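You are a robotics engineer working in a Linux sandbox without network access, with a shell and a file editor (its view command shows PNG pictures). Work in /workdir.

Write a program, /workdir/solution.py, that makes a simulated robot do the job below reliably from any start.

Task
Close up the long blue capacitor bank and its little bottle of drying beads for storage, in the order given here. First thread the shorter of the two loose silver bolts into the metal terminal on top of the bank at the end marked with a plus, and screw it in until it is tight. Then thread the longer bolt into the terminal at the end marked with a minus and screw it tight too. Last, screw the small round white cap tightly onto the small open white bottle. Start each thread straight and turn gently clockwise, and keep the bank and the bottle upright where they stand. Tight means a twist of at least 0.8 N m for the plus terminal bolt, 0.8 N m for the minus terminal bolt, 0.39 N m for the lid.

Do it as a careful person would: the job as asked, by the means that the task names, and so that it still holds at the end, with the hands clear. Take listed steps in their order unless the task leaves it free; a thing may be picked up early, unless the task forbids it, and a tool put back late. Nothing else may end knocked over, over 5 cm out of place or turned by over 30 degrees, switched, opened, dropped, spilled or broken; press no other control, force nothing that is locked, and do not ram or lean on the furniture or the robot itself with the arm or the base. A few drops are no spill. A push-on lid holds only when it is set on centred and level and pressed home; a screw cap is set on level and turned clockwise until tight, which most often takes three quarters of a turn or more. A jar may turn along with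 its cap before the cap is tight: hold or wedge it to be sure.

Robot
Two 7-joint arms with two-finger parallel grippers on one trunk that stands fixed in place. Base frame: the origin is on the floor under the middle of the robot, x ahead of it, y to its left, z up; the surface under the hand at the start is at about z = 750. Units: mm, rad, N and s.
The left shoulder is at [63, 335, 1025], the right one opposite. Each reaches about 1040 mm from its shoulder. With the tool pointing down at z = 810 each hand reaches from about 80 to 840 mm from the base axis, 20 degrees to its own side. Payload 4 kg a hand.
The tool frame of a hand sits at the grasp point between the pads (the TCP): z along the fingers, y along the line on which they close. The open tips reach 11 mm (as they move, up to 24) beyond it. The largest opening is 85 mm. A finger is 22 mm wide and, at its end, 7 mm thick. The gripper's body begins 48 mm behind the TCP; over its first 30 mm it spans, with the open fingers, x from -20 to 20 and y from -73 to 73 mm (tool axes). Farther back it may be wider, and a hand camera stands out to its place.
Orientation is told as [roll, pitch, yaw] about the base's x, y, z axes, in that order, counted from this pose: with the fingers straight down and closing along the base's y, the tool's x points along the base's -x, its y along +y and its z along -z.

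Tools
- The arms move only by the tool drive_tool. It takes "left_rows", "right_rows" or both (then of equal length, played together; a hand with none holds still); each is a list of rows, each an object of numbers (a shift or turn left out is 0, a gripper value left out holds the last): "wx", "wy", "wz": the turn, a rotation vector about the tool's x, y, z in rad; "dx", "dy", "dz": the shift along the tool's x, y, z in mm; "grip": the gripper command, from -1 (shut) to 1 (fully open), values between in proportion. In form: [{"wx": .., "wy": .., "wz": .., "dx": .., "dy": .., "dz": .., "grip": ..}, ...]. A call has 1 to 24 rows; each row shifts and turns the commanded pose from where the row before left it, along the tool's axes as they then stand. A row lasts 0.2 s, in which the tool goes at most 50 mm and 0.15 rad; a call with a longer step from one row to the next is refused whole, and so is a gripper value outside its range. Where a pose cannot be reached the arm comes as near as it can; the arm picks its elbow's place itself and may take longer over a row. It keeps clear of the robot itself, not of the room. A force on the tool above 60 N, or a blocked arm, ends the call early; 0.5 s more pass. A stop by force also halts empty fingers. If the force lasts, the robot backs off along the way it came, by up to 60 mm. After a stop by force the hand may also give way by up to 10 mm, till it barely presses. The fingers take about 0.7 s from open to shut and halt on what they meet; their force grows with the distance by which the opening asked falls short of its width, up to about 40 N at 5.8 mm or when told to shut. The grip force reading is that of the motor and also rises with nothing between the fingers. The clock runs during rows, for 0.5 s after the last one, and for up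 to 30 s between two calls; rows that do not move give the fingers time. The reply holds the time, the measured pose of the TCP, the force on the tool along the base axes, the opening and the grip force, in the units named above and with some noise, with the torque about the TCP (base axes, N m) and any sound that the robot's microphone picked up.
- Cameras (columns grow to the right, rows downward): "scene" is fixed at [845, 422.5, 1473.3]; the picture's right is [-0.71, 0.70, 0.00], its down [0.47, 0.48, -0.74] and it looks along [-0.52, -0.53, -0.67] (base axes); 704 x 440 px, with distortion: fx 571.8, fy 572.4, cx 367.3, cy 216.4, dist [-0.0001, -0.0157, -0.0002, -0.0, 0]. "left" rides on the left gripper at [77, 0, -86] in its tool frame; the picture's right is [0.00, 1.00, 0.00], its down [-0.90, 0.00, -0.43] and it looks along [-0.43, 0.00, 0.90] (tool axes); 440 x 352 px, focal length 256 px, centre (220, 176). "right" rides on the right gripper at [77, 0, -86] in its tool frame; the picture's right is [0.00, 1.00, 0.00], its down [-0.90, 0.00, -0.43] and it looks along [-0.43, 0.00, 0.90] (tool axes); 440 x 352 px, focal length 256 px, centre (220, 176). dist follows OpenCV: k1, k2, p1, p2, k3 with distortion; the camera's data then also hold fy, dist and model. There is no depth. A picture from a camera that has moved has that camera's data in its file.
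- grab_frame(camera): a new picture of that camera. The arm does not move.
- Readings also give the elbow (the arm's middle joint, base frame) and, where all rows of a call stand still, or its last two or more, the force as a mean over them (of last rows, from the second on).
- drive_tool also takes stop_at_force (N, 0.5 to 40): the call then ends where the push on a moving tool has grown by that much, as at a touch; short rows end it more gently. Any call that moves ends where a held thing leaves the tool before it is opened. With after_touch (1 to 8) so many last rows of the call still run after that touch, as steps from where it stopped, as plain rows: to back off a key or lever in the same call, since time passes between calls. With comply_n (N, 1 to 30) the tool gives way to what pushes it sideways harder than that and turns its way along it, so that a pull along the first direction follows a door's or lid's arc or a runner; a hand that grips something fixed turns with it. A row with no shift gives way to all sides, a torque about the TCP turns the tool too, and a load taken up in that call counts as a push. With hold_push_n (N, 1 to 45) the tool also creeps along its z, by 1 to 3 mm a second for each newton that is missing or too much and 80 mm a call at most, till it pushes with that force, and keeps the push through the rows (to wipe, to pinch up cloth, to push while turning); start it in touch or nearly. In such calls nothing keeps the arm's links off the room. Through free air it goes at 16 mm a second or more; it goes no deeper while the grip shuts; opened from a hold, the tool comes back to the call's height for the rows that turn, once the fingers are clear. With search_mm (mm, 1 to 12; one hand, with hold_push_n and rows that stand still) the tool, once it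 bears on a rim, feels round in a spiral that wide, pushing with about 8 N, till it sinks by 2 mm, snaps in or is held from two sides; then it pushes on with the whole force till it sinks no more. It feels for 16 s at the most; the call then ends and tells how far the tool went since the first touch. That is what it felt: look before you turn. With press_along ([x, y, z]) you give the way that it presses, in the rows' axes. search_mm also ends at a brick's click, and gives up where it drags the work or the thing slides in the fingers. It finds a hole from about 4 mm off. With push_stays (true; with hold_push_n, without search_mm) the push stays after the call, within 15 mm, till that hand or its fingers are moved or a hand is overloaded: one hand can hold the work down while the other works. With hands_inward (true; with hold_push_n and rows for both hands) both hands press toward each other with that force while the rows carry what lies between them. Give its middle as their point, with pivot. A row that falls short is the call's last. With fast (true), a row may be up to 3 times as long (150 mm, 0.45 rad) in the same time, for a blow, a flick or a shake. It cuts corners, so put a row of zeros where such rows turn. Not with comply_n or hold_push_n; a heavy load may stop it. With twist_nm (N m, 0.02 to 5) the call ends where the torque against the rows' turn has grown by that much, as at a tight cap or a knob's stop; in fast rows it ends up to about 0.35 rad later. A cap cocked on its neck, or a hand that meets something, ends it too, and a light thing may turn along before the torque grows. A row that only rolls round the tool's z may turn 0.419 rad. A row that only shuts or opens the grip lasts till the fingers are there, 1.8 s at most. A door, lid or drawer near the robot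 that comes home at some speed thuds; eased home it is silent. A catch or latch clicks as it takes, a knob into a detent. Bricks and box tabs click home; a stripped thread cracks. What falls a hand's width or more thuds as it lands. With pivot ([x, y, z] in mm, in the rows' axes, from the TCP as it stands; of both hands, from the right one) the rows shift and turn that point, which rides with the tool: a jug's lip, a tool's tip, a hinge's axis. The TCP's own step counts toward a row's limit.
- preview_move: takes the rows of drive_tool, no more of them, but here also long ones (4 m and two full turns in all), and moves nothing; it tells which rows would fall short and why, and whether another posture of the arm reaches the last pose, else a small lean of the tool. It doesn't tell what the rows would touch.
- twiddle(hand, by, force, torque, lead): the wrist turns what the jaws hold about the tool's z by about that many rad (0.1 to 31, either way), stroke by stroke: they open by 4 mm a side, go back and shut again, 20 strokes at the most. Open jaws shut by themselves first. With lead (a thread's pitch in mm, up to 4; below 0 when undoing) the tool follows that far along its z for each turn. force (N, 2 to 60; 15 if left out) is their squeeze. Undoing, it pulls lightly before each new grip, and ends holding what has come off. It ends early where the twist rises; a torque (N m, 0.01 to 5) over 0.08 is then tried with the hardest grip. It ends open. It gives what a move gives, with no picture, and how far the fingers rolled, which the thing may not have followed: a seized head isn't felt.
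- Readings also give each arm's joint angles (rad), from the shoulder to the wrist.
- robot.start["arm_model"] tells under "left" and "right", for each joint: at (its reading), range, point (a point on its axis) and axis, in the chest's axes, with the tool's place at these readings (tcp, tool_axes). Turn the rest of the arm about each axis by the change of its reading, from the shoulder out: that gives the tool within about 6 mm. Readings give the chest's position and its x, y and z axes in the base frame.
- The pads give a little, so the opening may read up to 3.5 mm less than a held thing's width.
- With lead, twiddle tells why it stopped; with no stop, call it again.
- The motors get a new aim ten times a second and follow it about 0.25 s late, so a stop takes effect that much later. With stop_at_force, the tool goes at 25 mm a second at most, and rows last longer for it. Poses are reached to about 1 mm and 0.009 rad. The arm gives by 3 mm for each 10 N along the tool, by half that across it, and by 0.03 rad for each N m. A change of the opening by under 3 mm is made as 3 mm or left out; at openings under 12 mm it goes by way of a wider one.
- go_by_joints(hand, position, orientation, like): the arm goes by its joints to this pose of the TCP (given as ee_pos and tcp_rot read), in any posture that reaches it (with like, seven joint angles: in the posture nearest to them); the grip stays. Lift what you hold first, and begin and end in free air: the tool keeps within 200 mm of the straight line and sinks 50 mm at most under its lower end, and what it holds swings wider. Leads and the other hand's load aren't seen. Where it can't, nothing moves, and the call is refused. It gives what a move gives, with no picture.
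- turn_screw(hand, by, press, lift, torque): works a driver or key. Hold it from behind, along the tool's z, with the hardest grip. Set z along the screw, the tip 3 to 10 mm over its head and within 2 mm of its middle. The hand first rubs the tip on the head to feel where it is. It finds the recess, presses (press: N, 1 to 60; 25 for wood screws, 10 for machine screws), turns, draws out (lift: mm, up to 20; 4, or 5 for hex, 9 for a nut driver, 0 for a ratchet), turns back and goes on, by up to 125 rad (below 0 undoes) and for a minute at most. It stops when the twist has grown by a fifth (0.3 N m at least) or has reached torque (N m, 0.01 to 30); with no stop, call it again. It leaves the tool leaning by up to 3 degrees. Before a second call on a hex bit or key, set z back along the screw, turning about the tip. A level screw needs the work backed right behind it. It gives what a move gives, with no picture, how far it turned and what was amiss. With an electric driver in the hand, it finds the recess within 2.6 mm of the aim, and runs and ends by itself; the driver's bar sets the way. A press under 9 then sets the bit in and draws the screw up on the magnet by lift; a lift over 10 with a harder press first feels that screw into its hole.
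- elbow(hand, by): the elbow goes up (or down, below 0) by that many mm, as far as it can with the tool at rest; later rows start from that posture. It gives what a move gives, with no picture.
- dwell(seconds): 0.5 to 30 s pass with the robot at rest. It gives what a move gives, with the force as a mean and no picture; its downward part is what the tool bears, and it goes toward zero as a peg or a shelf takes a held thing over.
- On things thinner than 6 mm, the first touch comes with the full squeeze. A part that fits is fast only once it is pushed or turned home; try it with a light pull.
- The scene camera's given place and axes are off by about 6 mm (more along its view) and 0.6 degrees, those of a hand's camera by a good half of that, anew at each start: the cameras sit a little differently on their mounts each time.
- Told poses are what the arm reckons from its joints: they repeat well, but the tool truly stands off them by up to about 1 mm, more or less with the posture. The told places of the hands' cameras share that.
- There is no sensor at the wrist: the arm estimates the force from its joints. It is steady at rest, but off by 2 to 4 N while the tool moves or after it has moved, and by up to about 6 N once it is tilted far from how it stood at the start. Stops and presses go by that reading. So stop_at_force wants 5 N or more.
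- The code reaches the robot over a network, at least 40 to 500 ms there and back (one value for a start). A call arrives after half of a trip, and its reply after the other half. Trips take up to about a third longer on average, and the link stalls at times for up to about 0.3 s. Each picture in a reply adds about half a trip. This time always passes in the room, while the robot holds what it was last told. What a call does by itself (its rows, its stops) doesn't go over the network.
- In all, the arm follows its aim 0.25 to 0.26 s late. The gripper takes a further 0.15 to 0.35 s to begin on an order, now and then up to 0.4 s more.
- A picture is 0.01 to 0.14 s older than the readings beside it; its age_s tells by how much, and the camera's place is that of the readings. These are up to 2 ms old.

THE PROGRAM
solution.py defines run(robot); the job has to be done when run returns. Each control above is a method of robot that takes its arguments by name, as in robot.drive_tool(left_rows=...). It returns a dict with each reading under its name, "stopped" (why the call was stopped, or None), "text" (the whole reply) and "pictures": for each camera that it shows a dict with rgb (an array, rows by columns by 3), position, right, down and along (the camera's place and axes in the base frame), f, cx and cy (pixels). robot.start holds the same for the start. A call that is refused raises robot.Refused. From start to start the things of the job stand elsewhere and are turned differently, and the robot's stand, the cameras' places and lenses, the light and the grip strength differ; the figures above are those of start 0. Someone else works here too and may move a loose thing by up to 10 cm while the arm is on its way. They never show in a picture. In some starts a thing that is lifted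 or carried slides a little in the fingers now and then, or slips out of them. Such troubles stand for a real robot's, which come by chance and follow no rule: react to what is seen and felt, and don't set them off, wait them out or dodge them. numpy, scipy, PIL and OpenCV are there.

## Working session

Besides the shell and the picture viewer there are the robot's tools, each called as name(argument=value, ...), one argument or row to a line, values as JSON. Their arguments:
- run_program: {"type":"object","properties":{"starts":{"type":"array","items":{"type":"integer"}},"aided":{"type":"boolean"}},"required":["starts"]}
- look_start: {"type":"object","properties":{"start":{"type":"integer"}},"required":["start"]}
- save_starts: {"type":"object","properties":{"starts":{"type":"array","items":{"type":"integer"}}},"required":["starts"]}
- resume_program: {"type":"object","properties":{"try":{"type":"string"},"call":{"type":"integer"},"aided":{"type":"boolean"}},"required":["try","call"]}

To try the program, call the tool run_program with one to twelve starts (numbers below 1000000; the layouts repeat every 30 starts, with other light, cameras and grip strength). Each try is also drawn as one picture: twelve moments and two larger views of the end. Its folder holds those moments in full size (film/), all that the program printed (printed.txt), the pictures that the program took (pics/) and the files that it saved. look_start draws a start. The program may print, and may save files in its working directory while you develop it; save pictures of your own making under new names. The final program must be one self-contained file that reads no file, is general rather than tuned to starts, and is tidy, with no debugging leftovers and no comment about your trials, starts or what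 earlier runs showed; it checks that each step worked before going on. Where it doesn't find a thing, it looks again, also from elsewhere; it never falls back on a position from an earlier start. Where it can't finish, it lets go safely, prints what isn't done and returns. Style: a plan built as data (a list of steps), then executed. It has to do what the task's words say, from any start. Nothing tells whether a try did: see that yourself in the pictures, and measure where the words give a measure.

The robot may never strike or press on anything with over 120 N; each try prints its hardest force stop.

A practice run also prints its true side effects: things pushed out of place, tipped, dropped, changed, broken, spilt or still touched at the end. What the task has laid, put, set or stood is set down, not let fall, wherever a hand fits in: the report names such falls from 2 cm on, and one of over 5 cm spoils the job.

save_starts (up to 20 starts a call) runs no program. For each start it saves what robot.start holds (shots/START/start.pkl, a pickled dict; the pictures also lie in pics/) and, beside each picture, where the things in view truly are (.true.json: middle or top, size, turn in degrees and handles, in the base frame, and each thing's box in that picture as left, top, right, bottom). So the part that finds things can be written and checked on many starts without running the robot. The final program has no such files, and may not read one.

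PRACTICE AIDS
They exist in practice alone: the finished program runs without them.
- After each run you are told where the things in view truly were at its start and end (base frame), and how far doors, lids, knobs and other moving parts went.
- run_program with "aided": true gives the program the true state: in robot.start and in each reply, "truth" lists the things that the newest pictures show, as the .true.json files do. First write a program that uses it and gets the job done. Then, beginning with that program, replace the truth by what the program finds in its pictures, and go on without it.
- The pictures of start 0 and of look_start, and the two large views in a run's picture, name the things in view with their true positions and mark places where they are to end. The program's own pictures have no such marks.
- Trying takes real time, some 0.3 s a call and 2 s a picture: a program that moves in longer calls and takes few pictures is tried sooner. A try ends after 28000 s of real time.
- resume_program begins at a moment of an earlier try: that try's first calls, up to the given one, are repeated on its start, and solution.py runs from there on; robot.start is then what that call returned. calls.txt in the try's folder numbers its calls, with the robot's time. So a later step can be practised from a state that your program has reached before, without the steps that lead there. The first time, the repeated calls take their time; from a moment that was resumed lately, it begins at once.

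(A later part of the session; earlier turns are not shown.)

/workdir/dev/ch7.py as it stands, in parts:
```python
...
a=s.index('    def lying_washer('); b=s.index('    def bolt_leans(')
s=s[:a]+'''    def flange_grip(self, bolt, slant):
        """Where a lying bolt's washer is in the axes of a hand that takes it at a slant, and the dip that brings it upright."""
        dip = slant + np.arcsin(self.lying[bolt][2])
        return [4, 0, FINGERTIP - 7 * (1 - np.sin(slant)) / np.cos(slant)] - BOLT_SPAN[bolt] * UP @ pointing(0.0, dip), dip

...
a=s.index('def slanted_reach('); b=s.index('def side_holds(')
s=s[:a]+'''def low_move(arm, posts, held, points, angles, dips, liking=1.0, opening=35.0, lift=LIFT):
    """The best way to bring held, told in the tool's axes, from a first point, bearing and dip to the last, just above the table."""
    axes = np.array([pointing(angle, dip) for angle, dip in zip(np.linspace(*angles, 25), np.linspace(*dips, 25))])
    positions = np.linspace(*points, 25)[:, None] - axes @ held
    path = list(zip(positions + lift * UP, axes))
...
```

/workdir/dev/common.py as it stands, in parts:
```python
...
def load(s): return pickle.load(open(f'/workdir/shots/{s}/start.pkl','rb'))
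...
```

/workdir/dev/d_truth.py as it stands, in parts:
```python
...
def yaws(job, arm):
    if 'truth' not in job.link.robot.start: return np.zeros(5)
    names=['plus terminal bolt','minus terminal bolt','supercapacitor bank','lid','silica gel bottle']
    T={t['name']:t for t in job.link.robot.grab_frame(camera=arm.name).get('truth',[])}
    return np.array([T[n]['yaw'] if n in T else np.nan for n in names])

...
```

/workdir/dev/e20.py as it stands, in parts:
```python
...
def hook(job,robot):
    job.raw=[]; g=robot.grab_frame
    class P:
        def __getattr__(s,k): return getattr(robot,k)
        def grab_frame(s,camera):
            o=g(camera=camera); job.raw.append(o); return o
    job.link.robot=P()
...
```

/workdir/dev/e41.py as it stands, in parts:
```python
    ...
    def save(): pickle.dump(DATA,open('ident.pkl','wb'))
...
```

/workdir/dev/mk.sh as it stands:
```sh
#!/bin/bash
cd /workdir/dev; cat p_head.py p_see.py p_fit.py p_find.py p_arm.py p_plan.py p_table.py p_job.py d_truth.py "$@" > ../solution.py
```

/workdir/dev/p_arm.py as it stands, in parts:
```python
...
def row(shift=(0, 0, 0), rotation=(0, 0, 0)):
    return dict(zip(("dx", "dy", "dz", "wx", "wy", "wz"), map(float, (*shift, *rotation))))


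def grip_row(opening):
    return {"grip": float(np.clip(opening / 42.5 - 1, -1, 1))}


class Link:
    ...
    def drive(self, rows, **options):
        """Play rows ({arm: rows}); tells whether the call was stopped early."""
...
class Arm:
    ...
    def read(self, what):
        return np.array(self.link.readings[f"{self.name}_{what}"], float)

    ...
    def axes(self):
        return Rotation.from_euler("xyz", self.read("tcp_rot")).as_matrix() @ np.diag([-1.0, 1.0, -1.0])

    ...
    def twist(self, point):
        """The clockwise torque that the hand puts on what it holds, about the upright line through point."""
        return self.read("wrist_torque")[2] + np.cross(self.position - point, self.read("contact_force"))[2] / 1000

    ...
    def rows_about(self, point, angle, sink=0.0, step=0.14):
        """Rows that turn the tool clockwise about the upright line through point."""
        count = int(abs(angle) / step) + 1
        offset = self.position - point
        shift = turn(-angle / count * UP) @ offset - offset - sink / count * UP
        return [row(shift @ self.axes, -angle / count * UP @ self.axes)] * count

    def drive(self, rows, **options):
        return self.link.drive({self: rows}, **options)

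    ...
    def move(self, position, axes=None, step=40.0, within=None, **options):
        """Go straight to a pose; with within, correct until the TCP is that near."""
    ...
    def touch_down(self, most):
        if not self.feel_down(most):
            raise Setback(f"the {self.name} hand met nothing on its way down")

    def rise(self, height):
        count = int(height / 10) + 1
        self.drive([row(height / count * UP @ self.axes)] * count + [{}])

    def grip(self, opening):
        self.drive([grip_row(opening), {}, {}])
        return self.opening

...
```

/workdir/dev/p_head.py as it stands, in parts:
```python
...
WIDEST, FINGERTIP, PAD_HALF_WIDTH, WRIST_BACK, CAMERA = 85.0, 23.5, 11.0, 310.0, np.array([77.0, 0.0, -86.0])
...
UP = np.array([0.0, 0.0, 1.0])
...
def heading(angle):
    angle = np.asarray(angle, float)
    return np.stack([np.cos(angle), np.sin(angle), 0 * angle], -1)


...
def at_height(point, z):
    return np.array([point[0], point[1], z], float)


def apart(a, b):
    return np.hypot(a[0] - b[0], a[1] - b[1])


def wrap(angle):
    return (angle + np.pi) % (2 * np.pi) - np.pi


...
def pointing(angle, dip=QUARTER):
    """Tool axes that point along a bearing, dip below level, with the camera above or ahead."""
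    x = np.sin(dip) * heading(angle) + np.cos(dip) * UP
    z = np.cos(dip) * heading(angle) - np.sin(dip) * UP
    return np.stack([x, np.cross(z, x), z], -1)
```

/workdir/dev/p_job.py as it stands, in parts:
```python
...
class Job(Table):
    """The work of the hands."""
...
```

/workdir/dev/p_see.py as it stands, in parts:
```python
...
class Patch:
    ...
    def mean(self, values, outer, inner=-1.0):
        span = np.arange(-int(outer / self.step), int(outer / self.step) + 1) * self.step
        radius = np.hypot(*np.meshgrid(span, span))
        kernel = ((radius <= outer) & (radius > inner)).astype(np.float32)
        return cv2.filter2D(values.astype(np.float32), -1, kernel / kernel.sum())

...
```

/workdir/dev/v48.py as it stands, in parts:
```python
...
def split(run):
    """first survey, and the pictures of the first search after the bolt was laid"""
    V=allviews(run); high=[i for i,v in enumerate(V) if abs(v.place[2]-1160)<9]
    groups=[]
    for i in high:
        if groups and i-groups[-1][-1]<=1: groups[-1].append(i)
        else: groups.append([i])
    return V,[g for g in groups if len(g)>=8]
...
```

```bash
cd /workdir/dev; cat > e80.py <<'E'

def run(robot):
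    job=Job(robot); hook(job,robot)
    h,t=sorted(job.arms,key=lambda a:abs(a.axes[2,2]))
    a0=h.angle; c=h.position+h.axes@[-PAD_HALF_WIDTH,0,FINGERTIP]-6*heading(a0)-891*UP
    def yaw():
        y=yaws(job,h); return (y[0]-y[2])%360,y[2]
    def pose(x,z,height,a=a0):
        ax=pointing(a,np.radians(10)); return c+height*UP-ax@[x,0,z],ax
    print('start',yaw())
    h.grip(60); h.move(*pose(-11,17,932)); h.move(*pose(-8,-25,932),within=0.7)
    s=h.drive([row(2*heading(a0)@h.axes)]*22,stop_at_force=6)
    q=(c+932*UP-h.position)@h.axes; print('palm',s,q.round(1),yaw())
    robot.grab_frame(camera='scene')
    for x,dz in ((-19.5,3),(-17,3),(-19.5,10),(-8,3)):
        h.move(*pose(x,q[2]+dz,932),within=0.6)
        o=h.grip(0); print('x',x,'dz',dz,'open',o,h.read('grasp_force'),h.read('contact_force'),yaw())
        robot.grab_frame(camera='scene')
        R=[]
        for i in range(6):
            s=h.drive(h.rows_about(c,0.12,step=0.031)+[{}]); R.append((round(float(h.twist(c)),2),h.opening,s))
        print('   ',R,h.read('contact_force'),yaw())
        h.grip(60); h.drive(h.rows_about(c,wrap(h.angle-a0))+[{}]); print('   after',yaw())
E
./mk.sh e80.py
```

```text
(no output)
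```

resume_program(
  try="090_start372",
  call=193,
  aided=true,
)

```text
start 372: the program ran to its end; ended at 707 s after 67 calls; force stops 0; side effects: none; picture: runs/092_start372/film.png
truly, at the start (base frame, mm): supercapacitor bank middle [528.0, -23.0, 821.0], turned 122.0 degrees; silica gel bottle middle [464.0, 424.0, 782.0], turned 163.0 degrees; plus terminal bolt middle [330.0, -130.0, 776.0], turned 90.0 degrees; minus terminal bolt middle [330.0, 30.0, 784.0], turned 90.0 degrees; steel parts dish middle [600.0, 395.0, 771.0], turned 90.0 degrees; insulating tape middle [570.0, 200.0, 759.0], turned 90.0 degrees; lid middle [320.0, 170.0, 756.0], turned 90.0 degrees; plus terminal washer middle [330.0, -130.0, 758.0], slid to -0.2 (shut 0.0, open 27.0); minus terminal nut middle [330.0, 30.0, 765.0], turned to 90.0 degrees (shut 0.0, open 12470.0); minus terminal washer middle [330.0, 30.0, 758.0], slid to -0.2 (shut 0.0, open 43.0); round battery middle [665.0, 291.0, 757.0], turned 78.0 degrees; nine-volt battery middle [668.0, 215.0, 774.0], turned 75.0 degrees; round battery middle [700.0, 291.0, 757.0], turned 98.0 degrees; nine-volt battery middle [680.0, 165.0, 774.0], turned 100.0 degrees; pen pot middle [545.0, 620.0, 799.0], turned 90.0 degrees
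truly, at the end (base frame, mm): supercapacitor bank middle [528.0, -23.0, 821.0], turned 122.0 degrees; silica gel bottle middle [464.0, 424.0, 782.0], turned 163.0 degrees; plus terminal bolt middle [612.0, -158.0, 911.0], turned -178.0 degrees; multimeter hold button middle [723.0, -207.0, 781.0], slid to -0.0 (shut 0.0, open 2.0); multimeter range dial middle [756.0, -187.0, 784.0], turned to 54.0 degrees (shut 0.0, open 180.0); multimeter middle [740.0, -185.0, 766.0], turned 83.0 degrees; black banana plug middle [799.0, -182.0, 783.0], turned 83.0 degrees; red banana plug middle [796.0, -201.0, 783.0], turned 83.0 degrees; black probe-end clip lever middle [708.0, -281.0, 761.0], turned to 3.1 degrees (shut 0.0, open 38.0); black clip lead middle [813.0, -93.0, 752.0]; red probe-end clip lever middle [725.0, -333.0, 764.0], turned to 3.4 degrees (shut 0.0, open 38.0); black test probe middle [678.0, -343.0, 756.0], turned 57.0 degrees; black box lid middle [576.0, -534.0, 813.0], turned 105.0 degrees; black meter lead middle [834.0, -272.0, 762.0]; red meter lead middle [832.0, -293.0, 764.0]; tied coil of test leads middle [756.0, -363.0, 755.0], turned 90.0 degrees
truly, parts that move: plus terminal washer slides from 0 (shut) to 27 (open) mm: -0.2 at the start, -0.2 to -0.1 on the way, -0.1 at the end; minus terminal nut turns from 0 (shut) to 12470 (open) degrees: 90 at the start, 90 to 90 on the way, 90 at the end; minus terminal washer slides from 0 (shut) to 43 (open) mm: -0.2 at the start, -0.2 to -0.2 on the way, -0.2 at the end; disc case lid turns from 0 (shut) to 175 (open) degrees: -0 at the start, -0 to -0 on the way, -0 at the end; black probe-end clip lever turns from 0 (shut) to 38 (open) degrees: 3.1 at the start, 3.1 to 3.1 on the way, 3.1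 at the end; red probe-end clip lever turns from 0 (shut) to 38 (open) degrees: 3.4 at the start, 3.4 to 3.4 on the way, 3.4 at the end; multimeter range dial turns from 0 (shut) to 180 (open) degrees: 54 at the start, 54 to 54 on the way, 54 at the end; plus terminal nut turns from 0 (shut) to 7862 (open) degrees: 90 at the start, 90 to 90 on the way, 90 at the end
start (np.float64(63.0), np.float64(122.0))
palm True [ -9.4  -0.4 -40.1] (np.float64(64.0), np.float64(122.0))
x -19.5 dz 3 open 9.1 30.9 [-1.8 -0.6  0.5] (np.float64(63.0), np.float64(122.0))
    [(0.21, 9.5, False), (-0.03, 10.3, False), (0.1, 11.0, False), (0.09, 11.0, False), (-0.04, 11.0, False), (-0.05, 10.6, False)] [0.  1.1 0.9] (np.float64(60.0), np.float64(122.0))
   after (np.float64(60.0), np.float64(122.0))
x -17 dz 3 open 8.7 31.1 [-2.4  3.9  2.9] (np.float64(60.0), np.float64(122.0))
    [(0.34, 9.9, False), (0.09, 10.6, False), (0.22, 11.0, False), (0.15, 11.0, False), (0.01, 11.0, False), (-0.09, 10.6, False)] [-1.7  4.2  5.7] (np.float64(60.0), np.float64(122.0))
   after (np.float64(60.0), np.float64(122.0))
x -19.5 dz 10 open 8.7 31.7 [-3.2  2.4  2.2] (np.float64(60.0), np.float64(122.0))
    [(0.18, 9.9, False), (0.01, 10.3, False), (0.19, 10.6, False), (-0.07, 11.0, False), (-0.06, 11.0, False), (0.01, 10.6, False)] [-1.2  0.7  1.2] (np.float64(60.0), np.float64(122.0))
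   after (np.float64(60.0), np.float64(122.0))
x -8 dz 3 open 15.2 29.6 [-2.5  3.2  0. ] (np.float64(60.0), np.float64(122.0))
    [(-0.06, 14.8, False), (0.18, 14.8, False), (0.0, 14.4, False), (0.23, 14.8, False), (0.22, 14.8, False), (0.2, 14.8, False)] [-4.5  4.5  4.7] (np.float64(59.0), np.float64(122.0))
   after (np.float64(60.0), np.float64(122.0))
```

```bash
cd /workdir; ls runs/092_start372/pics | grep png | tr '\n' ' '; python3 -c "
from PIL import Image
import glob
fs=sorted(glob.glob('runs/092_start372/pics/*scene.png'))[-5:]
ls=sorted(glob.glob('runs/092_start372/pics/*left.png'))
W=Image.new('RGB',(1408,880+0))
W.paste(Image.open(fs[0]),(0,0)); W.paste(Image.open(fs[1]),(704,0))
W.paste(Image.open(ls[-13]).resize((550,440)),(0,440)); W.paste(Image.open(ls[-12]).resize((550,440)),(704,440))
W.save('/tmp/a.png')"
```

```text
228_left.png 233_left.png 234_scene.png 237_left.png 238_scene.png 245_left.png 248_left.png 252_left.png 253_scene.png 260_left.png 263_left.png 269_left.png 270_scene.png 277_left.png 280_left.png 283_left.png 284_scene.png 291_left.png 294_left.png 
```

View /tmp/a.png

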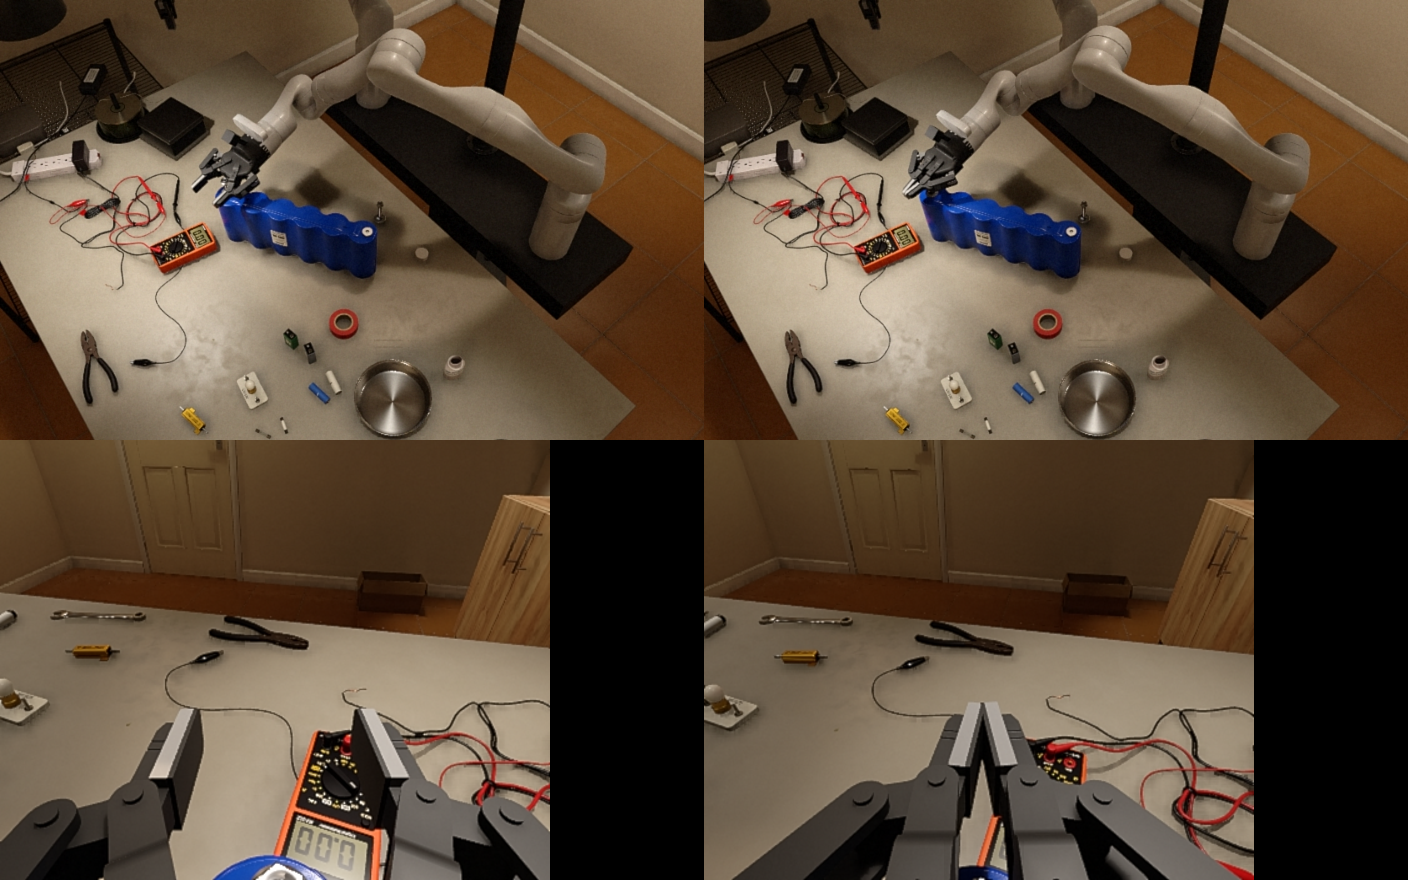

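```bash
cd /workdir; python3 - <<'E'
import json,glob,collections
N=collections.defaultdict(dict); B={}
for f in glob.glob('shots/*/pics/*.true.json'):
    s=int(f.split('/')[1]); J=json.load(open(f))
    J=J if isinstance(J,list) else J.get('things',J)
    for t in J:
        N[t['name']][s]=t
print(len(N)); print(sorted(N))
for n in N:
    if any(k in n for k in ('spanner','wrench','plier','driver','socket')):
        print(n,len(N[n])); 
        for s,t in sorted(N[n].items())[:8]: print('  ',s,{k:v for k,v in t.items() if k not in('name','box')})
E
```

```text
28
['black box lid', 'black probe lead', 'black storage box', 'blank disc', 'clear disc case', 'disc case lid', 'disc spindle', 'insulating tape', 'lid', 'minus terminal bolt', 'minus terminal nut', 'minus terminal washer', 'multimeter', 'multimeter range dial', 'nine-volt battery', 'offcut of white wire', 'pen pot', 'plus terminal bolt', 'plus terminal nut', 'plus terminal washer', 'power strip switch', 'red test probe', 'round battery', 'shrink-wrapped pack of blank discs', 'silica gel bottle', 'steel parts dish', 'supercapacitor bank', 'test lamp']
```

```bash
cd /workdir; python3 - <<'E'
import json,numpy as np
J=json.load(open('runs/092_start372/pics/233_left.json')); print(J)
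import glob
ls=sorted(glob.glob('runs/092_start372/pics/*left.json')); J=json.load(open(ls[-13]))
def back(u,v,z=754):
    u,v=u*0.8,(v-440)*0.8
    d=np.array(J['along'])+np.array(J['right'])*(u-J['cx'])/J['f']+np.array(J['down'])*(v-J['cy'])/J['f']
    p=np.array(J['position']); return (p+d*(z-p[2])/d[2]).round()
print('spanner',back(52,616),back(146,617)); print('pliers',back(210,630),back(307,645))
E
```

```text
{'position': [582.3, -163.1, 1024.2], 'right': [0.205, -0.9788, 0.002], 'down': [-0.567, -0.1204, -0.8149], 'along': [0.7977, 0.1659, -0.5797], 'f': 256.3, 'cx': 220.0, 'cy': 176.0, 'age_s': 0.111}
spanner [1004.  334.  754.] [1036.  167.  754.]
pliers [1016.   38.  754.] [1004. -126.  754.]
```

```bash
cd /workdir/dev; cat > e81.py <<'E'

def run(robot):
    job=Job(robot); hook(job,robot)
    h,t=sorted(job.arms,key=lambda a:abs(a.axes[2,2]))
    a0=h.angle; u=heading(a0); c=h.position+h.axes@[-PAD_HALF_WIDTH,0,FINGERTIP]-6*u-891*UP
    T={x['name']:x for x in robot.grab_frame(camera=h.name)['truth']}
    name=min([n for n in T if 'bolt' in n],key=lambda n:apart(T[n]['centre'],c)); ct=at_height(T[name]['centre'],0)
    h.move(h.position-20*u,within=0.5)
    ax=pointing(a0); t.grip(40); t.move(ct+25*u+1000*UP,ax); t.move(ct+25*u+950*UP,ax,within=1); t.move(ct+25*u+923.5*UP,ax,within=0.5,stop_at_force=10)
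    t.touch_down(24); t.rise(2.0); print(t.position,h.position)
    robot.grab_frame(camera='scene'); robot.grab_frame(camera=h.name)
E
./mk.sh e81.py
```

```text
(no output)
```

resume_program(
  try="090_start372",
  call=193,
  aided=true,
)

```text
start 372: the program ran to its end; ended at 627 s after 13 calls; force stops 0; side effects: supercap is still touched; picture: runs/093_start372/film.png
truly, at the start (base frame, mm): supercapacitor bank middle [528.0, -23.0, 821.0], turned 122.0 degrees; silica gel bottle middle [464.0, 424.0, 782.0], turned 163.0 degrees; plus terminal bolt middle [330.0, -130.0, 776.0], turned 90.0 degrees; minus terminal bolt middle [330.0, 30.0, 784.0], turned 90.0 degrees; steel parts dish middle [600.0, 395.0, 771.0], turned 90.0 degrees; insulating tape middle [570.0, 200.0, 759.0], turned 90.0 degrees; lid middle [320.0, 170.0, 756.0], turned 90.0 degrees; plus terminal washer middle [330.0, -130.0, 758.0], slid to -0.2 (shut 0.0, open 27.0); minus terminal nut middle [330.0, 30.0, 765.0], turned to 90.0 degrees (shut 0.0, open 12470.0); minus terminal washer middle [330.0, 30.0, 758.0], slid to -0.2 (shut 0.0, open 43.0); round battery middle [665.0, 291.0, 757.0], turned 78.0 degrees; nine-volt battery middle [668.0, 215.0, 774.0], turned 75.0 degrees; round battery middle [700.0, 291.0, 757.0], turned 98.0 degrees; nine-volt battery middle [680.0, 165.0, 774.0], turned 100.0 degrees; pen pot middle [545.0, 620.0, 799.0], turned 90.0 degrees
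truly, at the end (base frame, mm): supercapacitor bank middle [528.0, -23.0, 821.0], turned 122.0 degrees; silica gel bottle middle [464.0, 424.0, 782.0], turned 163.0 degrees; plus terminal bolt middle [612.0, -158.0, 911.0], turned -175.0 degrees; plus terminal nut middle [612.0, -158.0, 900.0], turned to 90.0 degrees (shut 0.0, open 7862.0); plus spring washer middle [612.0, -158.0, 896.0], slid to 0.3 (shut 0.0, open 28.0); plus terminal washer middle [612.0, -158.0, 894.0], slid to -0.1 (shut 0.0, open 27.0); multimeter hold button middle [723.0, -207.0, 781.0], slid to -0.0 (shut 0.0, open 2.0); multimeter range dial middle [756.0, -187.0, 784.0], turned to 54.0 degrees (shut 0.0, open 180.0); multimeter middle [740.0, -185.0, 766.0], turned 83.0 degrees; black banana plug middle [799.0, -182.0, 783.0], turned 83.0 degrees; red banana plug middle [796.0, -201.0, 783.0], turned 83.0 degrees; black probe-end clip lever middle [708.0, -281.0, 761.0], turned to 3.1 degrees (shut 0.0, open 38.0); black probe-end clip middle [709.0, -278.0, 755.0], turned -101.0 degrees; black clip lead middle [813.0, -93.0, 752.0]; red probe-end clip lever middle [725.0, -333.0, 764.0], turned to 3.4 degrees (shut 0.0, open 38.0); red probe-end clip middle [727.0, -330.0, 758.0], turned -95.0 degrees
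truly, parts that move: plus terminal washer slides from 0 (shut) to 27 (open) mm: -0.2 at the start, -0.2 to -0.1 on the way, -0.1 at the end; minus terminal nut turns from 0 (shut) to 12470 (open) degrees: 90 at the start, 90 to 90 on the way, 90 at the end; minus terminal washer slides from 0 (shut) to 43 (open) mm: -0.2 at the start, -0.2 to -0.2 on the way, -0.2 at the end; plus terminal nut turns from 0 (shut) to 7862 (open) degrees: 90 at the start, 90 to 90 on the way, 90 at the end; plus spring washer slides from 0 (shut) to 28 (open) mm: 0.3 at the start, 0.3 to 0.3 on the way, 0.3 at the end; multimeter range dial turns from 0 (shut) to 180 (open) degrees: 54 at the start, 54 to 54 on the way, 54 at the end; black probe-end clip lever turns from 0 (shut) to 38 (open) degrees: 3.1 at the start, 3.1 to 3.1 on the way, 3.1 at the end; red probe-end clip lever turns from 0 (shut) to 38 (open) degrees: 3.4 at the start, 3.4 to 3.4 on the way, 3.4 at the end
[ 636.5 -153.2  912.7] [ 577.4 -164.2  905.2]
```

```bash
cd /workdir/dev; tail -n 2 ../runs/093_start372/calls.txt; cat > e82.py <<'E'

def run(robot):
    job=Job(robot); hook(job,robot)
    h,t=sorted(job.arms,key=lambda a:abs(a.axes[2,2]))
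    a0=h.angle; u=heading(a0)
    C={h:h.position+h.axes@[-PAD_HALF_WIDTH,0,FINGERTIP]+14*u, t:t.position-25*u}
    sign={h:1,t:-1}; give={h:0.3,t:0.15}
    home={h:(h.position+1*u,h.axes),t:(t.position-1*u,t.axes)}
    def yaw():
        y=yaws(job,t); k=0 if np.isnan(y[1]) else 1
        T={x['name']:x for x in job.raw[-1]['truth']}
        name=min([n for n in T if 'bolt' in n],key=lambda n:apart(T[n]['centre'],C[t]))
        return float((T[name]['yaw']-y[2])%360),float(y[2]),T[name]['centre']
    def inward(a): return sign[a]*heading(a.angle)
    def push(a): return -a.read('contact_force')@inward(a)
    def s(tag): print('   ',tag,*[(a.name[0],(a.read('contact_force')@np.c_[-inward(a),np.cross(UP,heading(a.angle)),UP]).round().tolist(),a.opening,round(float(a.read('grasp_force')))) for a in (h,t)],'tw %.2f'%sum(a.twist(C[t]) for a in C),(job.link.readings['stopped'] or '')[:50])
    print('start',yaw())
    for P,g0 in ((30,21),(45,20),(45,19),(50,20),(50,18),(50,21)):
        for a in C: a.move(*home[a],within=0.7)
        job.link.drive({a:[grip_row(g0),{},{}] for a in C}); s('set')
        for i in range(12):
            step={a:np.clip((P-push(a))*give[a]*0.8,-4,give[a]*14) for a in C}
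            if max(abs(P-push(a)) for a in C)<3: break
            if i==0: step={a:3.0 for a in C}
            if job.link.drive({a:[row(step[a]/3*inward(a)@a.axes)]*3+[{}] for a in C}): break
        s(f'pushed {i}')
        job.link.drive({a:[grip_row(0),{},{}] for a in C}); s('shut')
        for i in range(3):
            job.link.drive({a:a.rows_about(C[a]-give[a]*push(a)*inward(a),0.06,step=0.016) for a in C}); s('turn')
        job.link.drive({a:[row(-(push(a)-8)*give[a]/5*inward(a)@a.axes)]*5+[{},grip_row(40),{},{}] for a in C})
        job.link.drive({a:[grip_row(40),{}] for a in C})
        print(P,g0,yaw(),flush=True)
E
./mk.sh e82.py
```

```text
205 626.1 s grab_frame
206 626.6 s grab_frame
```

resume_program(
  try="093_start372",
  call=204,
  aided=true,
)

```text
start 372: the program crashed; ended at 739 s after 70 calls; force stops 0; side effects: plus spring is still touched; plus nut is still touched; picture: runs/094_start372/film.png
truly, at the start (base frame, mm): supercapacitor bank middle [528.0, -23.0, 821.0], turned 122.0 degrees; silica gel bottle middle [464.0, 424.0, 782.0], turned 163.0 degrees; plus terminal bolt middle [330.0, -130.0, 776.0], turned 90.0 degrees; minus terminal bolt middle [330.0, 30.0, 784.0], turned 90.0 degrees; steel parts dish middle [600.0, 395.0, 771.0], turned 90.0 degrees; insulating tape middle [570.0, 200.0, 759.0], turned 90.0 degrees; lid middle [320.0, 170.0, 756.0], turned 90.0 degrees; plus terminal washer middle [330.0, -130.0, 758.0], slid to -0.2 (shut 0.0, open 27.0); minus terminal nut middle [330.0, 30.0, 765.0], turned to 90.0 degrees (shut 0.0, open 12470.0); minus terminal washer middle [330.0, 30.0, 758.0], slid to -0.2 (shut 0.0, open 43.0); round battery middle [665.0, 291.0, 757.0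], turned 78.0 degrees; nine-volt battery middle [668.0, 215.0, 774.0], turned 75.0 degrees; round battery middle [700.0, 291.0, 757.0], turned 98.0 degrees; nine-volt battery middle [680.0, 165.0, 774.0], turned 100.0 degrees; pen pot middle [545.0, 620.0, 799.0], turned 90.0 degrees
truly, at the end (base frame, mm): supercapacitor bank middle [519.0, -22.0, 821.0], turned 120.0 degrees; silica gel bottle middle [464.0, 424.0, 782.0], turned 163.0 degrees; plus terminal nut middle [599.0, -159.0, 900.0], turned to 90.0 degrees (shut 0.0, open 7862.0); plus spring washer middle [599.0, -159.0, 896.0], slid to 0.3 (shut 0.0, open 28.0); plus terminal washer middle [599.0, -159.0, 894.0], slid to -0.1 (shut 0.0, open 27.0); plus terminal bolt middle [599.0, -159.0, 911.0], turned 180.0 degrees; multimeter hold button middle [723.0, -207.0, 781.0], slid to -0.0 (shut 0.0, open 2.0); multimeter range dial middle [756.0, -187.0, 784.0], turned to 54.0 degrees (shut 0.0, open 180.0); multimeter middle [740.0, -185.0, 766.0], turned 83.0 degrees; black probe-end clip lever middle [708.0, -281.0, 761.0], turned to 3.1 degrees (shut 0.0, open 38.0); black probe-end clip middle [709.0, -278.0, 755.0], turned -101.0 degrees; red banana plug middle [796.0, -201.0, 783.0], turned 83.0 degrees; black banana plug middle [799.0, -182.0, 783.0], turned 83.0 degrees; black test probe middle [678.0, -343.0, 756.0], turned 57.0 degrees; red probe-end clip lever middle [725.0, -333.0, 764.0], turned to 3.4 degrees (shut 0.0, open 38.0); red probe-end clip middle [727.0, -330.0, 758.0], turned -95.0 degrees
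truly, parts that move: plus terminal washer slides from 0 (shut) to 27 (open) mm: -0.2 at the start, -0.2 to 0 on the way, -0.1 at the end; minus terminal nut turns from 0 (shut) to 12470 (open) degrees: 90 at the start, 90 to 90 on the way, 90 at the end; minus terminal washer slides from 0 (shut) to 43 (open) mm: -0.2 at the start, -0.2 to -0.2 on the way, -0.2 at the end; plus terminal nut turns from 0 (shut) to 7862 (open) degrees: 90 at the start, 90 to 90 on the way, 90 at the end; plus spring washer slides from 0 (shut) to 28 (open) mm: 0.3 at the start, 0.3 to 0.3 on the way, 0.3 at the end; multimeter range dial turns from 0 (shut) to 180 (open) degrees: 54 at the start, 54 to 54 on the way, 54 at the end; black probe-end clip lever turns from 0 (shut) to 38 (open) degrees: 3.1 at the start, 3.1 to 3.1 on the way, 3.1 at the end; red probe-end clip lever turns from 0 (shut) to 38 (open) degrees: 3.4 at the start, 3.4 to 3.4 on the way, 3.4 at the end
art (63.0, 122.0, [612.0, -158.0, 911.0])
    set ('l', [2.0, 1.0, 2.0], 20.9, 0) ('r', [-0.0, -3.0, 1.0], 20.9, 0) tw -0.32 
    pushed 5 ('l', [8.0, 4.0, 5.0], 20.5, 7) ('r', [5.0, -1.0, -2.0], 22.0, 3) tw -0.34 stopped in row 3 (right hand): the held thing left
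    shut ('l', [16.0, 6.0, 5.0], 0.0, 26) ('r', [12.0, -2.0, 0.0], 0.0, 26) tw -0.76 
    turn ('l', [13.0, 4.0, 2.0], 0.0, 26) ('r', [10.0, -2.0, 0.0], 0.0, 26) tw -0.76 
    turn ('l', [14.0, 2.0, 4.0], 0.0, 26) ('r', [12.0, 0.0, -0.0], 0.0, 26) tw -0.46 
    turn ('l', [2.0, 3.0, 1.0], 0.0, 28) ('r', [2.0, -2.0, -0.0], 0.0, 26) tw -0.52 stopped in row 4 (left hand): the held thing left 
30 21 (64.0, 122.0, [612.0, -163.0, 911.0])
    set ('l', [3.0, 1.0, 2.0], 20.1, 0) ('r', [1.0, -0.0, 1.0], 20.1, 0) tw -0.32 
    pushed 11 ('l', [38.0, 12.0, 7.0], 22.0, 20) ('r', [30.0, -6.0, -3.0], 22.0, 20) tw -0.31 
    shut ('l', [38.0, 12.0, 8.0], 22.0, 34) ('r', [30.0, -6.0, -3.0], 22.0, 35) tw -0.50 
    turn ('l', [37.0, 8.0, 8.0], 21.7, 34) ('r', [30.0, -6.0, -3.0], 21.7, 35) tw -0.04 
    turn ('l', [39.0, 10.0, 9.0], 20.9, 31) ('r', [31.0, -4.0, -3.0], 20.5, 30) tw -0.52 
    turn ('l', [38.0, 7.0, 9.0], 19.8, 27) ('r', [33.0, -3.0, -2.0], 19.4, 26) tw 0.11 
45 20 (61.0, 118.0, [593.0, -169.0, 911.0])
    set ('l', [1.0, -6.0, 2.0], 27.7, 35) ('r', [-0.0, -3.0, 1.0], 18.6, 0) tw -0.48 
    pushed 11 ('l', [38.0, 10.0, 8.0], 27.7, 36) ('r', [30.0, -7.0, -8.0], 20.1, 4) tw -0.10 
    shut ('l', [34.0, 12.0, 6.0], 27.7, 35) ('r', [31.0, -14.0, -6.0], 0.0, 31) tw -0.32 
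    turn ('l', [37.0, 9.0, 8.0], 27.7, 35) ('r', [32.0, -14.0, -6.0], 0.0, 31) tw 0.25 
    turn ('l', [36.0, 9.0, 7.0], 27.4, 34) ('r', [34.0, -12.0, -5.0], 0.0, 32) tw 0.02 
    turn ('l', [36.0, 12.0, 6.0], 27.0, 32) ('r', [35.0, -11.0, -6.0], 0.0, 32) tw 0.06 
45 19 (59.0, 122.0, [604.0, -158.0, 911.0])
Traceback (most recent call last):
  File "solution.py", line 1782, in run
    for a in C: a.move(*home[a],within=0.7)
                ~~~~~~^^^^^^^^^^^^^^^^^^^^^
  File "solution.py", line 691, in move
    raise Setback(f"the {self.name} hand was {self.link.readings['stopped']}")
<run_path>.Setback: the left hand was stopped in row 3 (left hand): the held thing left the tool; the commanded pose is now the measured one
```

```bash
cd /workdir/dev; python3 - <<'E'
s=open('e82.py').read()
a=s.index("    for P,g0 in")
s=s[:a]+'''    for P,g0 in ((45,22.5),(48,22.5),(48,21.5),(48,23.5),(48,22)):
        for a in C: a.move(*home[a],within=0.7)
        job.link.drive({a:[grip_row(g0),{},{}] for a in C})
        for i in range(8):
            lack=P-np.mean([push(a) for a in C]); drift=np.mean([(a.position-home[a][0])@u for a in C])
            if lack<2: break
            step={a:(min(lack,15)*give[a] if i else 4.5)*inward(a)-0.7*drift*u for a in C}
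            if job.link.drive({a:[row(step[a]/4@a.axes)]*4+[{}] for a in C}): break
        s(f'pushed {i} drift {drift:.1f}')
        job.link.drive({a:[grip_row(0),{},{}] for a in C}); s('shut')
        for i in range(3):
            job.link.drive({a:a.rows_about(C[a]-give[a]*push(a)*inward(a),0.06,step=0.016) for a in C}); s('turn')
        job.link.drive({a:[row(-(P-16)*give[a]/5*inward(a)@a.axes)]*5+[{},{**row(-8*inward(a)@a.axes),**grip_row(40)},{},{}] for a in C})
        job.link.drive({a:[grip_row(40),{}] for a in C})
        y=yaw(); print(P,g0,y,flush=True)
        if apart(y[2],C[t])>2.5: break
'''
open('e82.py','w').write(s)
E
./mk.sh e82.py
```

```text
(no output)
```

resume_program(
  try="093_start372",
  call=204,
  aided=true,
)

```text
start 372: the program ran to its end; ended at 662 s after 22 calls; force stops 0; side effects: none; picture: runs/095_start372/film.png
truly, at the start (base frame, mm): supercapacitor bank middle [528.0, -23.0, 821.0], turned 122.0 degrees; silica gel bottle middle [464.0, 424.0, 782.0], turned 163.0 degrees; plus terminal bolt middle [330.0, -130.0, 776.0], turned 90.0 degrees; minus terminal bolt middle [330.0, 30.0, 784.0], turned 90.0 degrees; steel parts dish middle [600.0, 395.0, 771.0], turned 90.0 degrees; insulating tape middle [570.0, 200.0, 759.0], turned 90.0 degrees; lid middle [320.0, 170.0, 756.0], turned 90.0 degrees; plus terminal washer middle [330.0, -130.0, 758.0], slid to -0.2 (shut 0.0, open 27.0); minus terminal nut middle [330.0, 30.0, 765.0], turned to 90.0 degrees (shut 0.0, open 12470.0); minus terminal washer middle [330.0, 30.0, 758.0], slid to -0.2 (shut 0.0, open 43.0); round battery middle [665.0, 291.0, 757.0], turned 78.0 degrees; nine-volt battery middle [668.0, 215.0, 774.0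], turned 75.0 degrees; round battery middle [700.0, 291.0, 757.0], turned 98.0 degrees; nine-volt battery middle [680.0, 165.0, 774.0], turned 100.0 degrees; pen pot middle [545.0, 620.0, 799.0], turned 90.0 degrees
truly, at the end (base frame, mm): supercapacitor bank middle [522.0, -21.0, 821.0], turned 118.0 degrees; silica gel bottle middle [464.0, 424.0, 782.0], turned 163.0 degrees; plus terminal nut middle [597.0, -161.0, 900.0], turned to 90.0 degrees (shut 0.0, open 7862.0); plus terminal bolt middle [597.0, -161.0, 911.0], turned -178.0 degrees; plus spring washer middle [597.0, -161.0, 896.0], slid to 0.3 (shut 0.0, open 28.0); plus terminal washer middle [597.0, -161.0, 894.0], slid to -0.1 (shut 0.0, open 27.0); multimeter hold button middle [723.0, -207.0, 781.0], slid to -0.0 (shut 0.0, open 2.0); multimeter range dial middle [756.0, -187.0, 784.0], turned to 54.0 degrees (shut 0.0, open 180.0); multimeter middle [740.0, -185.0, 766.0], turned 83.0 degrees; black probe-end clip lever middle [708.0, -281.0, 761.0], turned to 3.1 degrees (shut 0.0, open 38.0); black banana plug middle [799.0, -182.0, 783.0], turned 83.0 degrees; red banana plug middle [796.0, -201.0, 783.0], turned 83.0 degrees; black probe-end clip middle [709.0, -278.0, 755.0], turned -101.0 degrees; red probe-end clip lever middle [725.0, -333.0, 764.0], turned to 3.4 degrees (shut 0.0, open 38.0); black test probe middle [678.0, -343.0, 756.0], turned 57.0 degrees; red probe-end clip middle [727.0, -330.0, 758.0], turned -95.0 degrees
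truly, parts that move: plus terminal washer slides from 0 (shut) to 27 (open) mm: -0.2 at the start, -0.2 to 0 on the way, -0.1 at the end; minus terminal nut turns from 0 (shut) to 12470 (open) degrees: 90 at the start, 90 to 90 on the way, 90 at the end; minus terminal washer slides from 0 (shut) to 43 (open) mm: -0.2 at the start, -0.2 to -0.2 on the way, -0.2 at the end; plus terminal nut turns from 0 (shut) to 7862 (open) degrees: 90 at the start, 90 to 90 on the way, 90 at the end; plus spring washer slides from 0 (shut) to 28 (open) mm: 0.3 at the start, 0.3 to 0.3 on the way, 0.3 at the end; multimeter hold button slides from 0 (shut) to 2 (open) mm: -0 at the start, -0 to -0 on the way, -0 at the end; multimeter range dial turns from 0 (shut) to 180 (open) degrees: 54 at the start, 54 to 54 on the way, 54 at the end; black probe-end clip lever turns from 0 (shut) to 38 (open) degrees: 3.1 at the start, 3.1 to 3.1 on the way, 3.1 at the end
start (63.0, 122.0, [612.0, -158.0, 911.0])
    pushed 7 drift -0.1 ('l', [32.0, 11.0, 5.0], 27.7, 23) ('r', [29.0, -2.0, -0.0], 21.3, 7) tw -0.54 
    shut ('l', [30.0, 11.0, 5.0], 27.7, 34) ('r', [29.0, -2.0, -1.0], 20.9, 32) tw -0.74 
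    turn ('l', [28.0, 4.0, 5.0], 27.7, 34) ('r', [30.0, -5.0, -6.0], 0.0, 14) tw -0.26 
    turn ('l', [22.0, -2.0, 4.0], 27.4, 32) ('r', [25.0, -3.0, -4.0], 0.0, 14) tw -0.17 
    turn ('l', [21.0, -3.0, 2.0], 27.0, 30) ('r', [23.0, -3.0, -4.0], 0.0, 14) tw 0.02 
45 22.5 (64.0, 118.0, [597.0, -161.0, 911.0])
```

```bash
cd /workdir/dev; python3 - <<'E'
s=open('e82.py').read()
a=s.index("    for P,g0 in")
s=s[:a]+'''    for P,g0 in ((48,23),(48,23.5),(48,22.5)):
        for a in C: a.move(*home[a],within=0.7)
        job.link.drive({a:[grip_row(g0),{},{}] for a in C}); zero=np.mean([push(a) for a in C])
        def advance(dist,first={}):
            drift=np.mean([(a.position-home[a][0])@u for a in C])
            return job.link.drive({a:[{**row((dist[a]*inward(a)-0.7*drift*u)/3@a.axes),**first}]*3+[{}] for a in C})
        advance({h:5.5,t:5.0})
        for i in range(5):
            s('feel')
            if np.mean([push(a) for a in C])-zero>5: break
            advance({h:1.3,t:0.7})
        advance({a:20*give[a] for a in C},grip_row(0)); s('shut')
        for i in range(4):
            lack=P-np.mean([push(a) for a in C])
            if lack<3: break
            if advance({a:min(lack,20)*give[a] for a in C}): break
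            s('push')
        for i in range(3):
            job.link.drive({a:a.rows_about(C[a]-give[a]*push(a)*inward(a),0.08,step=0.021) for a in C}); s('turn')
            if any(abs(a.opening-23.5)>2.5 for a in C): break
        job.link.drive({a:[row(-(P-16)*give[a]/3*inward(a)@a.axes)]*3+[{**row(-8*inward(a)@a.axes),**grip_row(40)},{},{}] for a in C})
        job.link.drive({a:[grip_row(40),{}] for a in C})
        y=yaw(); print(P,g0,y,flush=True)
        if apart(y[2],C[t])>2.5: break
'''
open('e82.py','w').write(s)
E
./mk.sh e82.py
```

```text
(no output)
```

resume_program(
  try="093_start372",
  call=204,
  aided=true,
)

```text
start 372: the program ran to its end; ended at 657 s after 21 calls; force stops 0; side effects: plus washer is still touched; picture: runs/096_start372/film.png
truly, at the start (base frame, mm): supercapacitor bank middle [528.0, -23.0, 821.0], turned 122.0 degrees; silica gel bottle middle [464.0, 424.0, 782.0], turned 163.0 degrees; plus terminal bolt middle [330.0, -130.0, 776.0], turned 90.0 degrees; minus terminal bolt middle [330.0, 30.0, 784.0], turned 90.0 degrees; steel parts dish middle [600.0, 395.0, 771.0], turned 90.0 degrees; insulating tape middle [570.0, 200.0, 759.0], turned 90.0 degrees; lid middle [320.0, 170.0, 756.0], turned 90.0 degrees; plus terminal washer middle [330.0, -130.0, 758.0], slid to -0.2 (shut 0.0, open 27.0); minus terminal nut middle [330.0, 30.0, 765.0], turned to 90.0 degrees (shut 0.0, open 12470.0); minus terminal washer middle [330.0, 30.0, 758.0], slid to -0.2 (shut 0.0, open 43.0); round battery middle [665.0, 291.0, 757.0], turned 78.0 degrees; nine-volt battery middle [668.0, 215.0, 774.0], turned 75.0 degrees; round battery middle [700.0, 291.0, 757.0], turned 98.0 degrees; nine-volt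 battery middle [680.0, 165.0, 774.0], turned 100.0 degrees; pen pot middle [545.0, 620.0, 799.0], turned 90.0 degrees
truly, at the end (base frame, mm): supercapacitor bank middle [526.0, -30.0, 821.0], turned 119.0 degrees; silica gel bottle middle [464.0, 424.0, 782.0], turned 163.0 degrees; plus terminal nut middle [603.0, -168.0, 900.0], turned to 90.0 degrees (shut 0.0, open 7862.0); plus spring washer middle [603.0, -168.0, 896.0], slid to 0.3 (shut 0.0, open 28.0); plus terminal bolt middle [603.0, -168.0, 911.0], turned -174.0 degrees; plus terminal washer middle [603.0, -168.0, 894.0], slid to -0.1 (shut 0.0, open 27.0); multimeter hold button middle [723.0, -207.0, 781.0], slid to -0.0 (shut 0.0, open 2.0); multimeter range dial middle [756.0, -187.0, 784.0], turned to 54.0 degrees (shut 0.0, open 180.0); multimeter middle [740.0, -185.0, 766.0], turned 83.0 degrees; black probe-end clip lever middle [708.0, -281.0, 761.0], turned to 3.1 degrees (shut 0.0, open 38.0); black banana plug middle [799.0, -182.0, 783.0], turned 83.0 degrees; red banana plug middle [796.0, -201.0, 783.0], turned 83.0 degrees; black probe-end clip middle [709.0, -278.0, 755.0], turned -101.0 degrees; red probe-end clip lever middle [725.0, -333.0, 764.0], turned to 3.4 degrees (shut 0.0, open 38.0); black test probe middle [678.0, -343.0, 756.0], turned 57.0 degrees; red probe-end clip middle [727.0, -330.0, 758.0], turned -95.0 degrees
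truly, parts that move: plus terminal washer slides from 0 (shut) to 27 (open) mm: -0.2 at the start, -0.2 to 0 on the way, -0.1 at the end; minus terminal nut turns from 0 (shut) to 12470 (open) degrees: 90 at the start, 90 to 90 on the way, 90 at the end; minus terminal washer slides from 0 (shut) to 43 (open) mm: -0.2 at the start, -0.2 to -0.2 on the way, -0.2 at the end; plus terminal nut turns from 0 (shut) to 7862 (open) degrees: 90 at the start, 90 to 90 on the way, 90 at the end; plus spring washer slides from 0 (shut) to 28 (open) mm: 0.3 at the start, 0.3 to 0.3 on the way, 0.3 at the end; multimeter hold button slides from 0 (shut) to 2 (open) mm: -0 at the start, -0 to -0 on the way, -0 at the end; multimeter range dial turns from 0 (shut) to 180 (open) degrees: 54 at the start, 54 to 54 on the way, 54 at the end; black probe-end clip lever turns from 0 (shut) to 38 (open) degrees: 3.1 at the start, 3.1 to 3.1 on the way, 3.1 at the end
start (63.0, 122.0, [612.0, -158.0, 911.0])
    feel ('l', [2.0, 3.0, 2.0], 22.8, 0) ('r', [3.0, 0.0, -1.0], 23.2, 0) tw -0.57 
    feel ('l', [4.0, 4.0, 2.0], 23.6, 1) ('r', [4.0, 1.0, -1.0], 23.2, 2) tw -0.56 
    feel ('l', [5.0, 4.0, 2.0], 23.6, 2) ('r', [5.0, 0.0, -1.0], 23.2, 1) tw -0.61 
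    feel ('l', [5.0, 6.0, 2.0], 23.9, 2) ('r', [5.0, 0.0, -2.0], 23.2, 1) tw -0.64 
    feel ('l', [6.0, 6.0, 2.0], 23.9, 3) ('r', [7.0, 1.0, -2.0], 23.6, 2) tw -0.62 
    shut ('l', [18.0, 5.0, 4.0], 23.9, 31) ('r', [17.0, -3.0, -0.0], 0.0, 25) tw -0.26 
    push ('l', [26.0, 10.0, 6.0], 23.9, 30) ('r', [25.0, -3.0, -5.0], 0.0, 26) tw -0.30 
    push ('l', [34.0, 12.0, 8.0], 23.9, 31) ('r', [30.0, -5.0, -4.0], 0.0, 25) tw -0.25 
    push ('l', [38.0, 12.0, 8.0], 23.9, 31) ('r', [29.0, -6.0, -4.0], 0.0, 26) tw -0.01 
    push ('l', [36.0, 11.0, 8.0], 23.6, 30) ('r', [29.0, -4.0, -6.0], 0.0, 26) tw -0.11 
    turn ('l', [36.0, 9.0, 8.0], 22.8, 35) ('r', [31.0, -3.0, -6.0], 0.0, 26) tw -0.19 
48 23 (67.0, 119.0, [603.0, -168.0, 911.0])
```

```bash
cd /workdir; cp /workdir/dev/bak10/solution_088.py /workdir/solution.py; wc solution.py; ls dev | head -100
```

```text
 1669 10468 88001 solution.py
bak
bak10
bak2
bak3
bak4
bak5
bak6
bak7
bak8
bak9
base0.py
bot.pkl
ch1.py
ch10.py
ch11.py
ch2.py
ch3.py
ch4.py
ch5.py
ch6.py
ch7.py
ch8.py
ch9.py
common.py
d_truth.py
e1.py
e10.py
e11.py
e12.py
e13.py
e14.py
e2.py
e20.py
e21.py
e22.py
e23.py
e24.py
e25.py
e3.py
e30.py
e31.py
e32.py
e33.py
e4.py
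e40.py
e41.py
e42.py
e43.py
e44.py
e48.py
e5.py
e50.py
e51.py
e6.py
e60.py
e61.py
e62.py
e63.py
e64.py
e65.py
e66.py
e67.py
e68.py
e69.py
e7.py
e70.py
e71.py
e72.py
e8.py
e80.py
e81.py
e82.py
e9.py
ed.py
final.sh
held.pkl
ident.py
kin0.py
kk.sh
lib.py
lying.pkl
m1.py
m2.py
mk.sh
mkbot.py
mkheld.py
mont.py
old_job.py
old_job2.py
p_arm.py
p_find.py
p_fit.py
p_head.py
p_job.py
p_plan.py
p_see.py
p_table.py
pv.py
sc0.png
sc12.png
```

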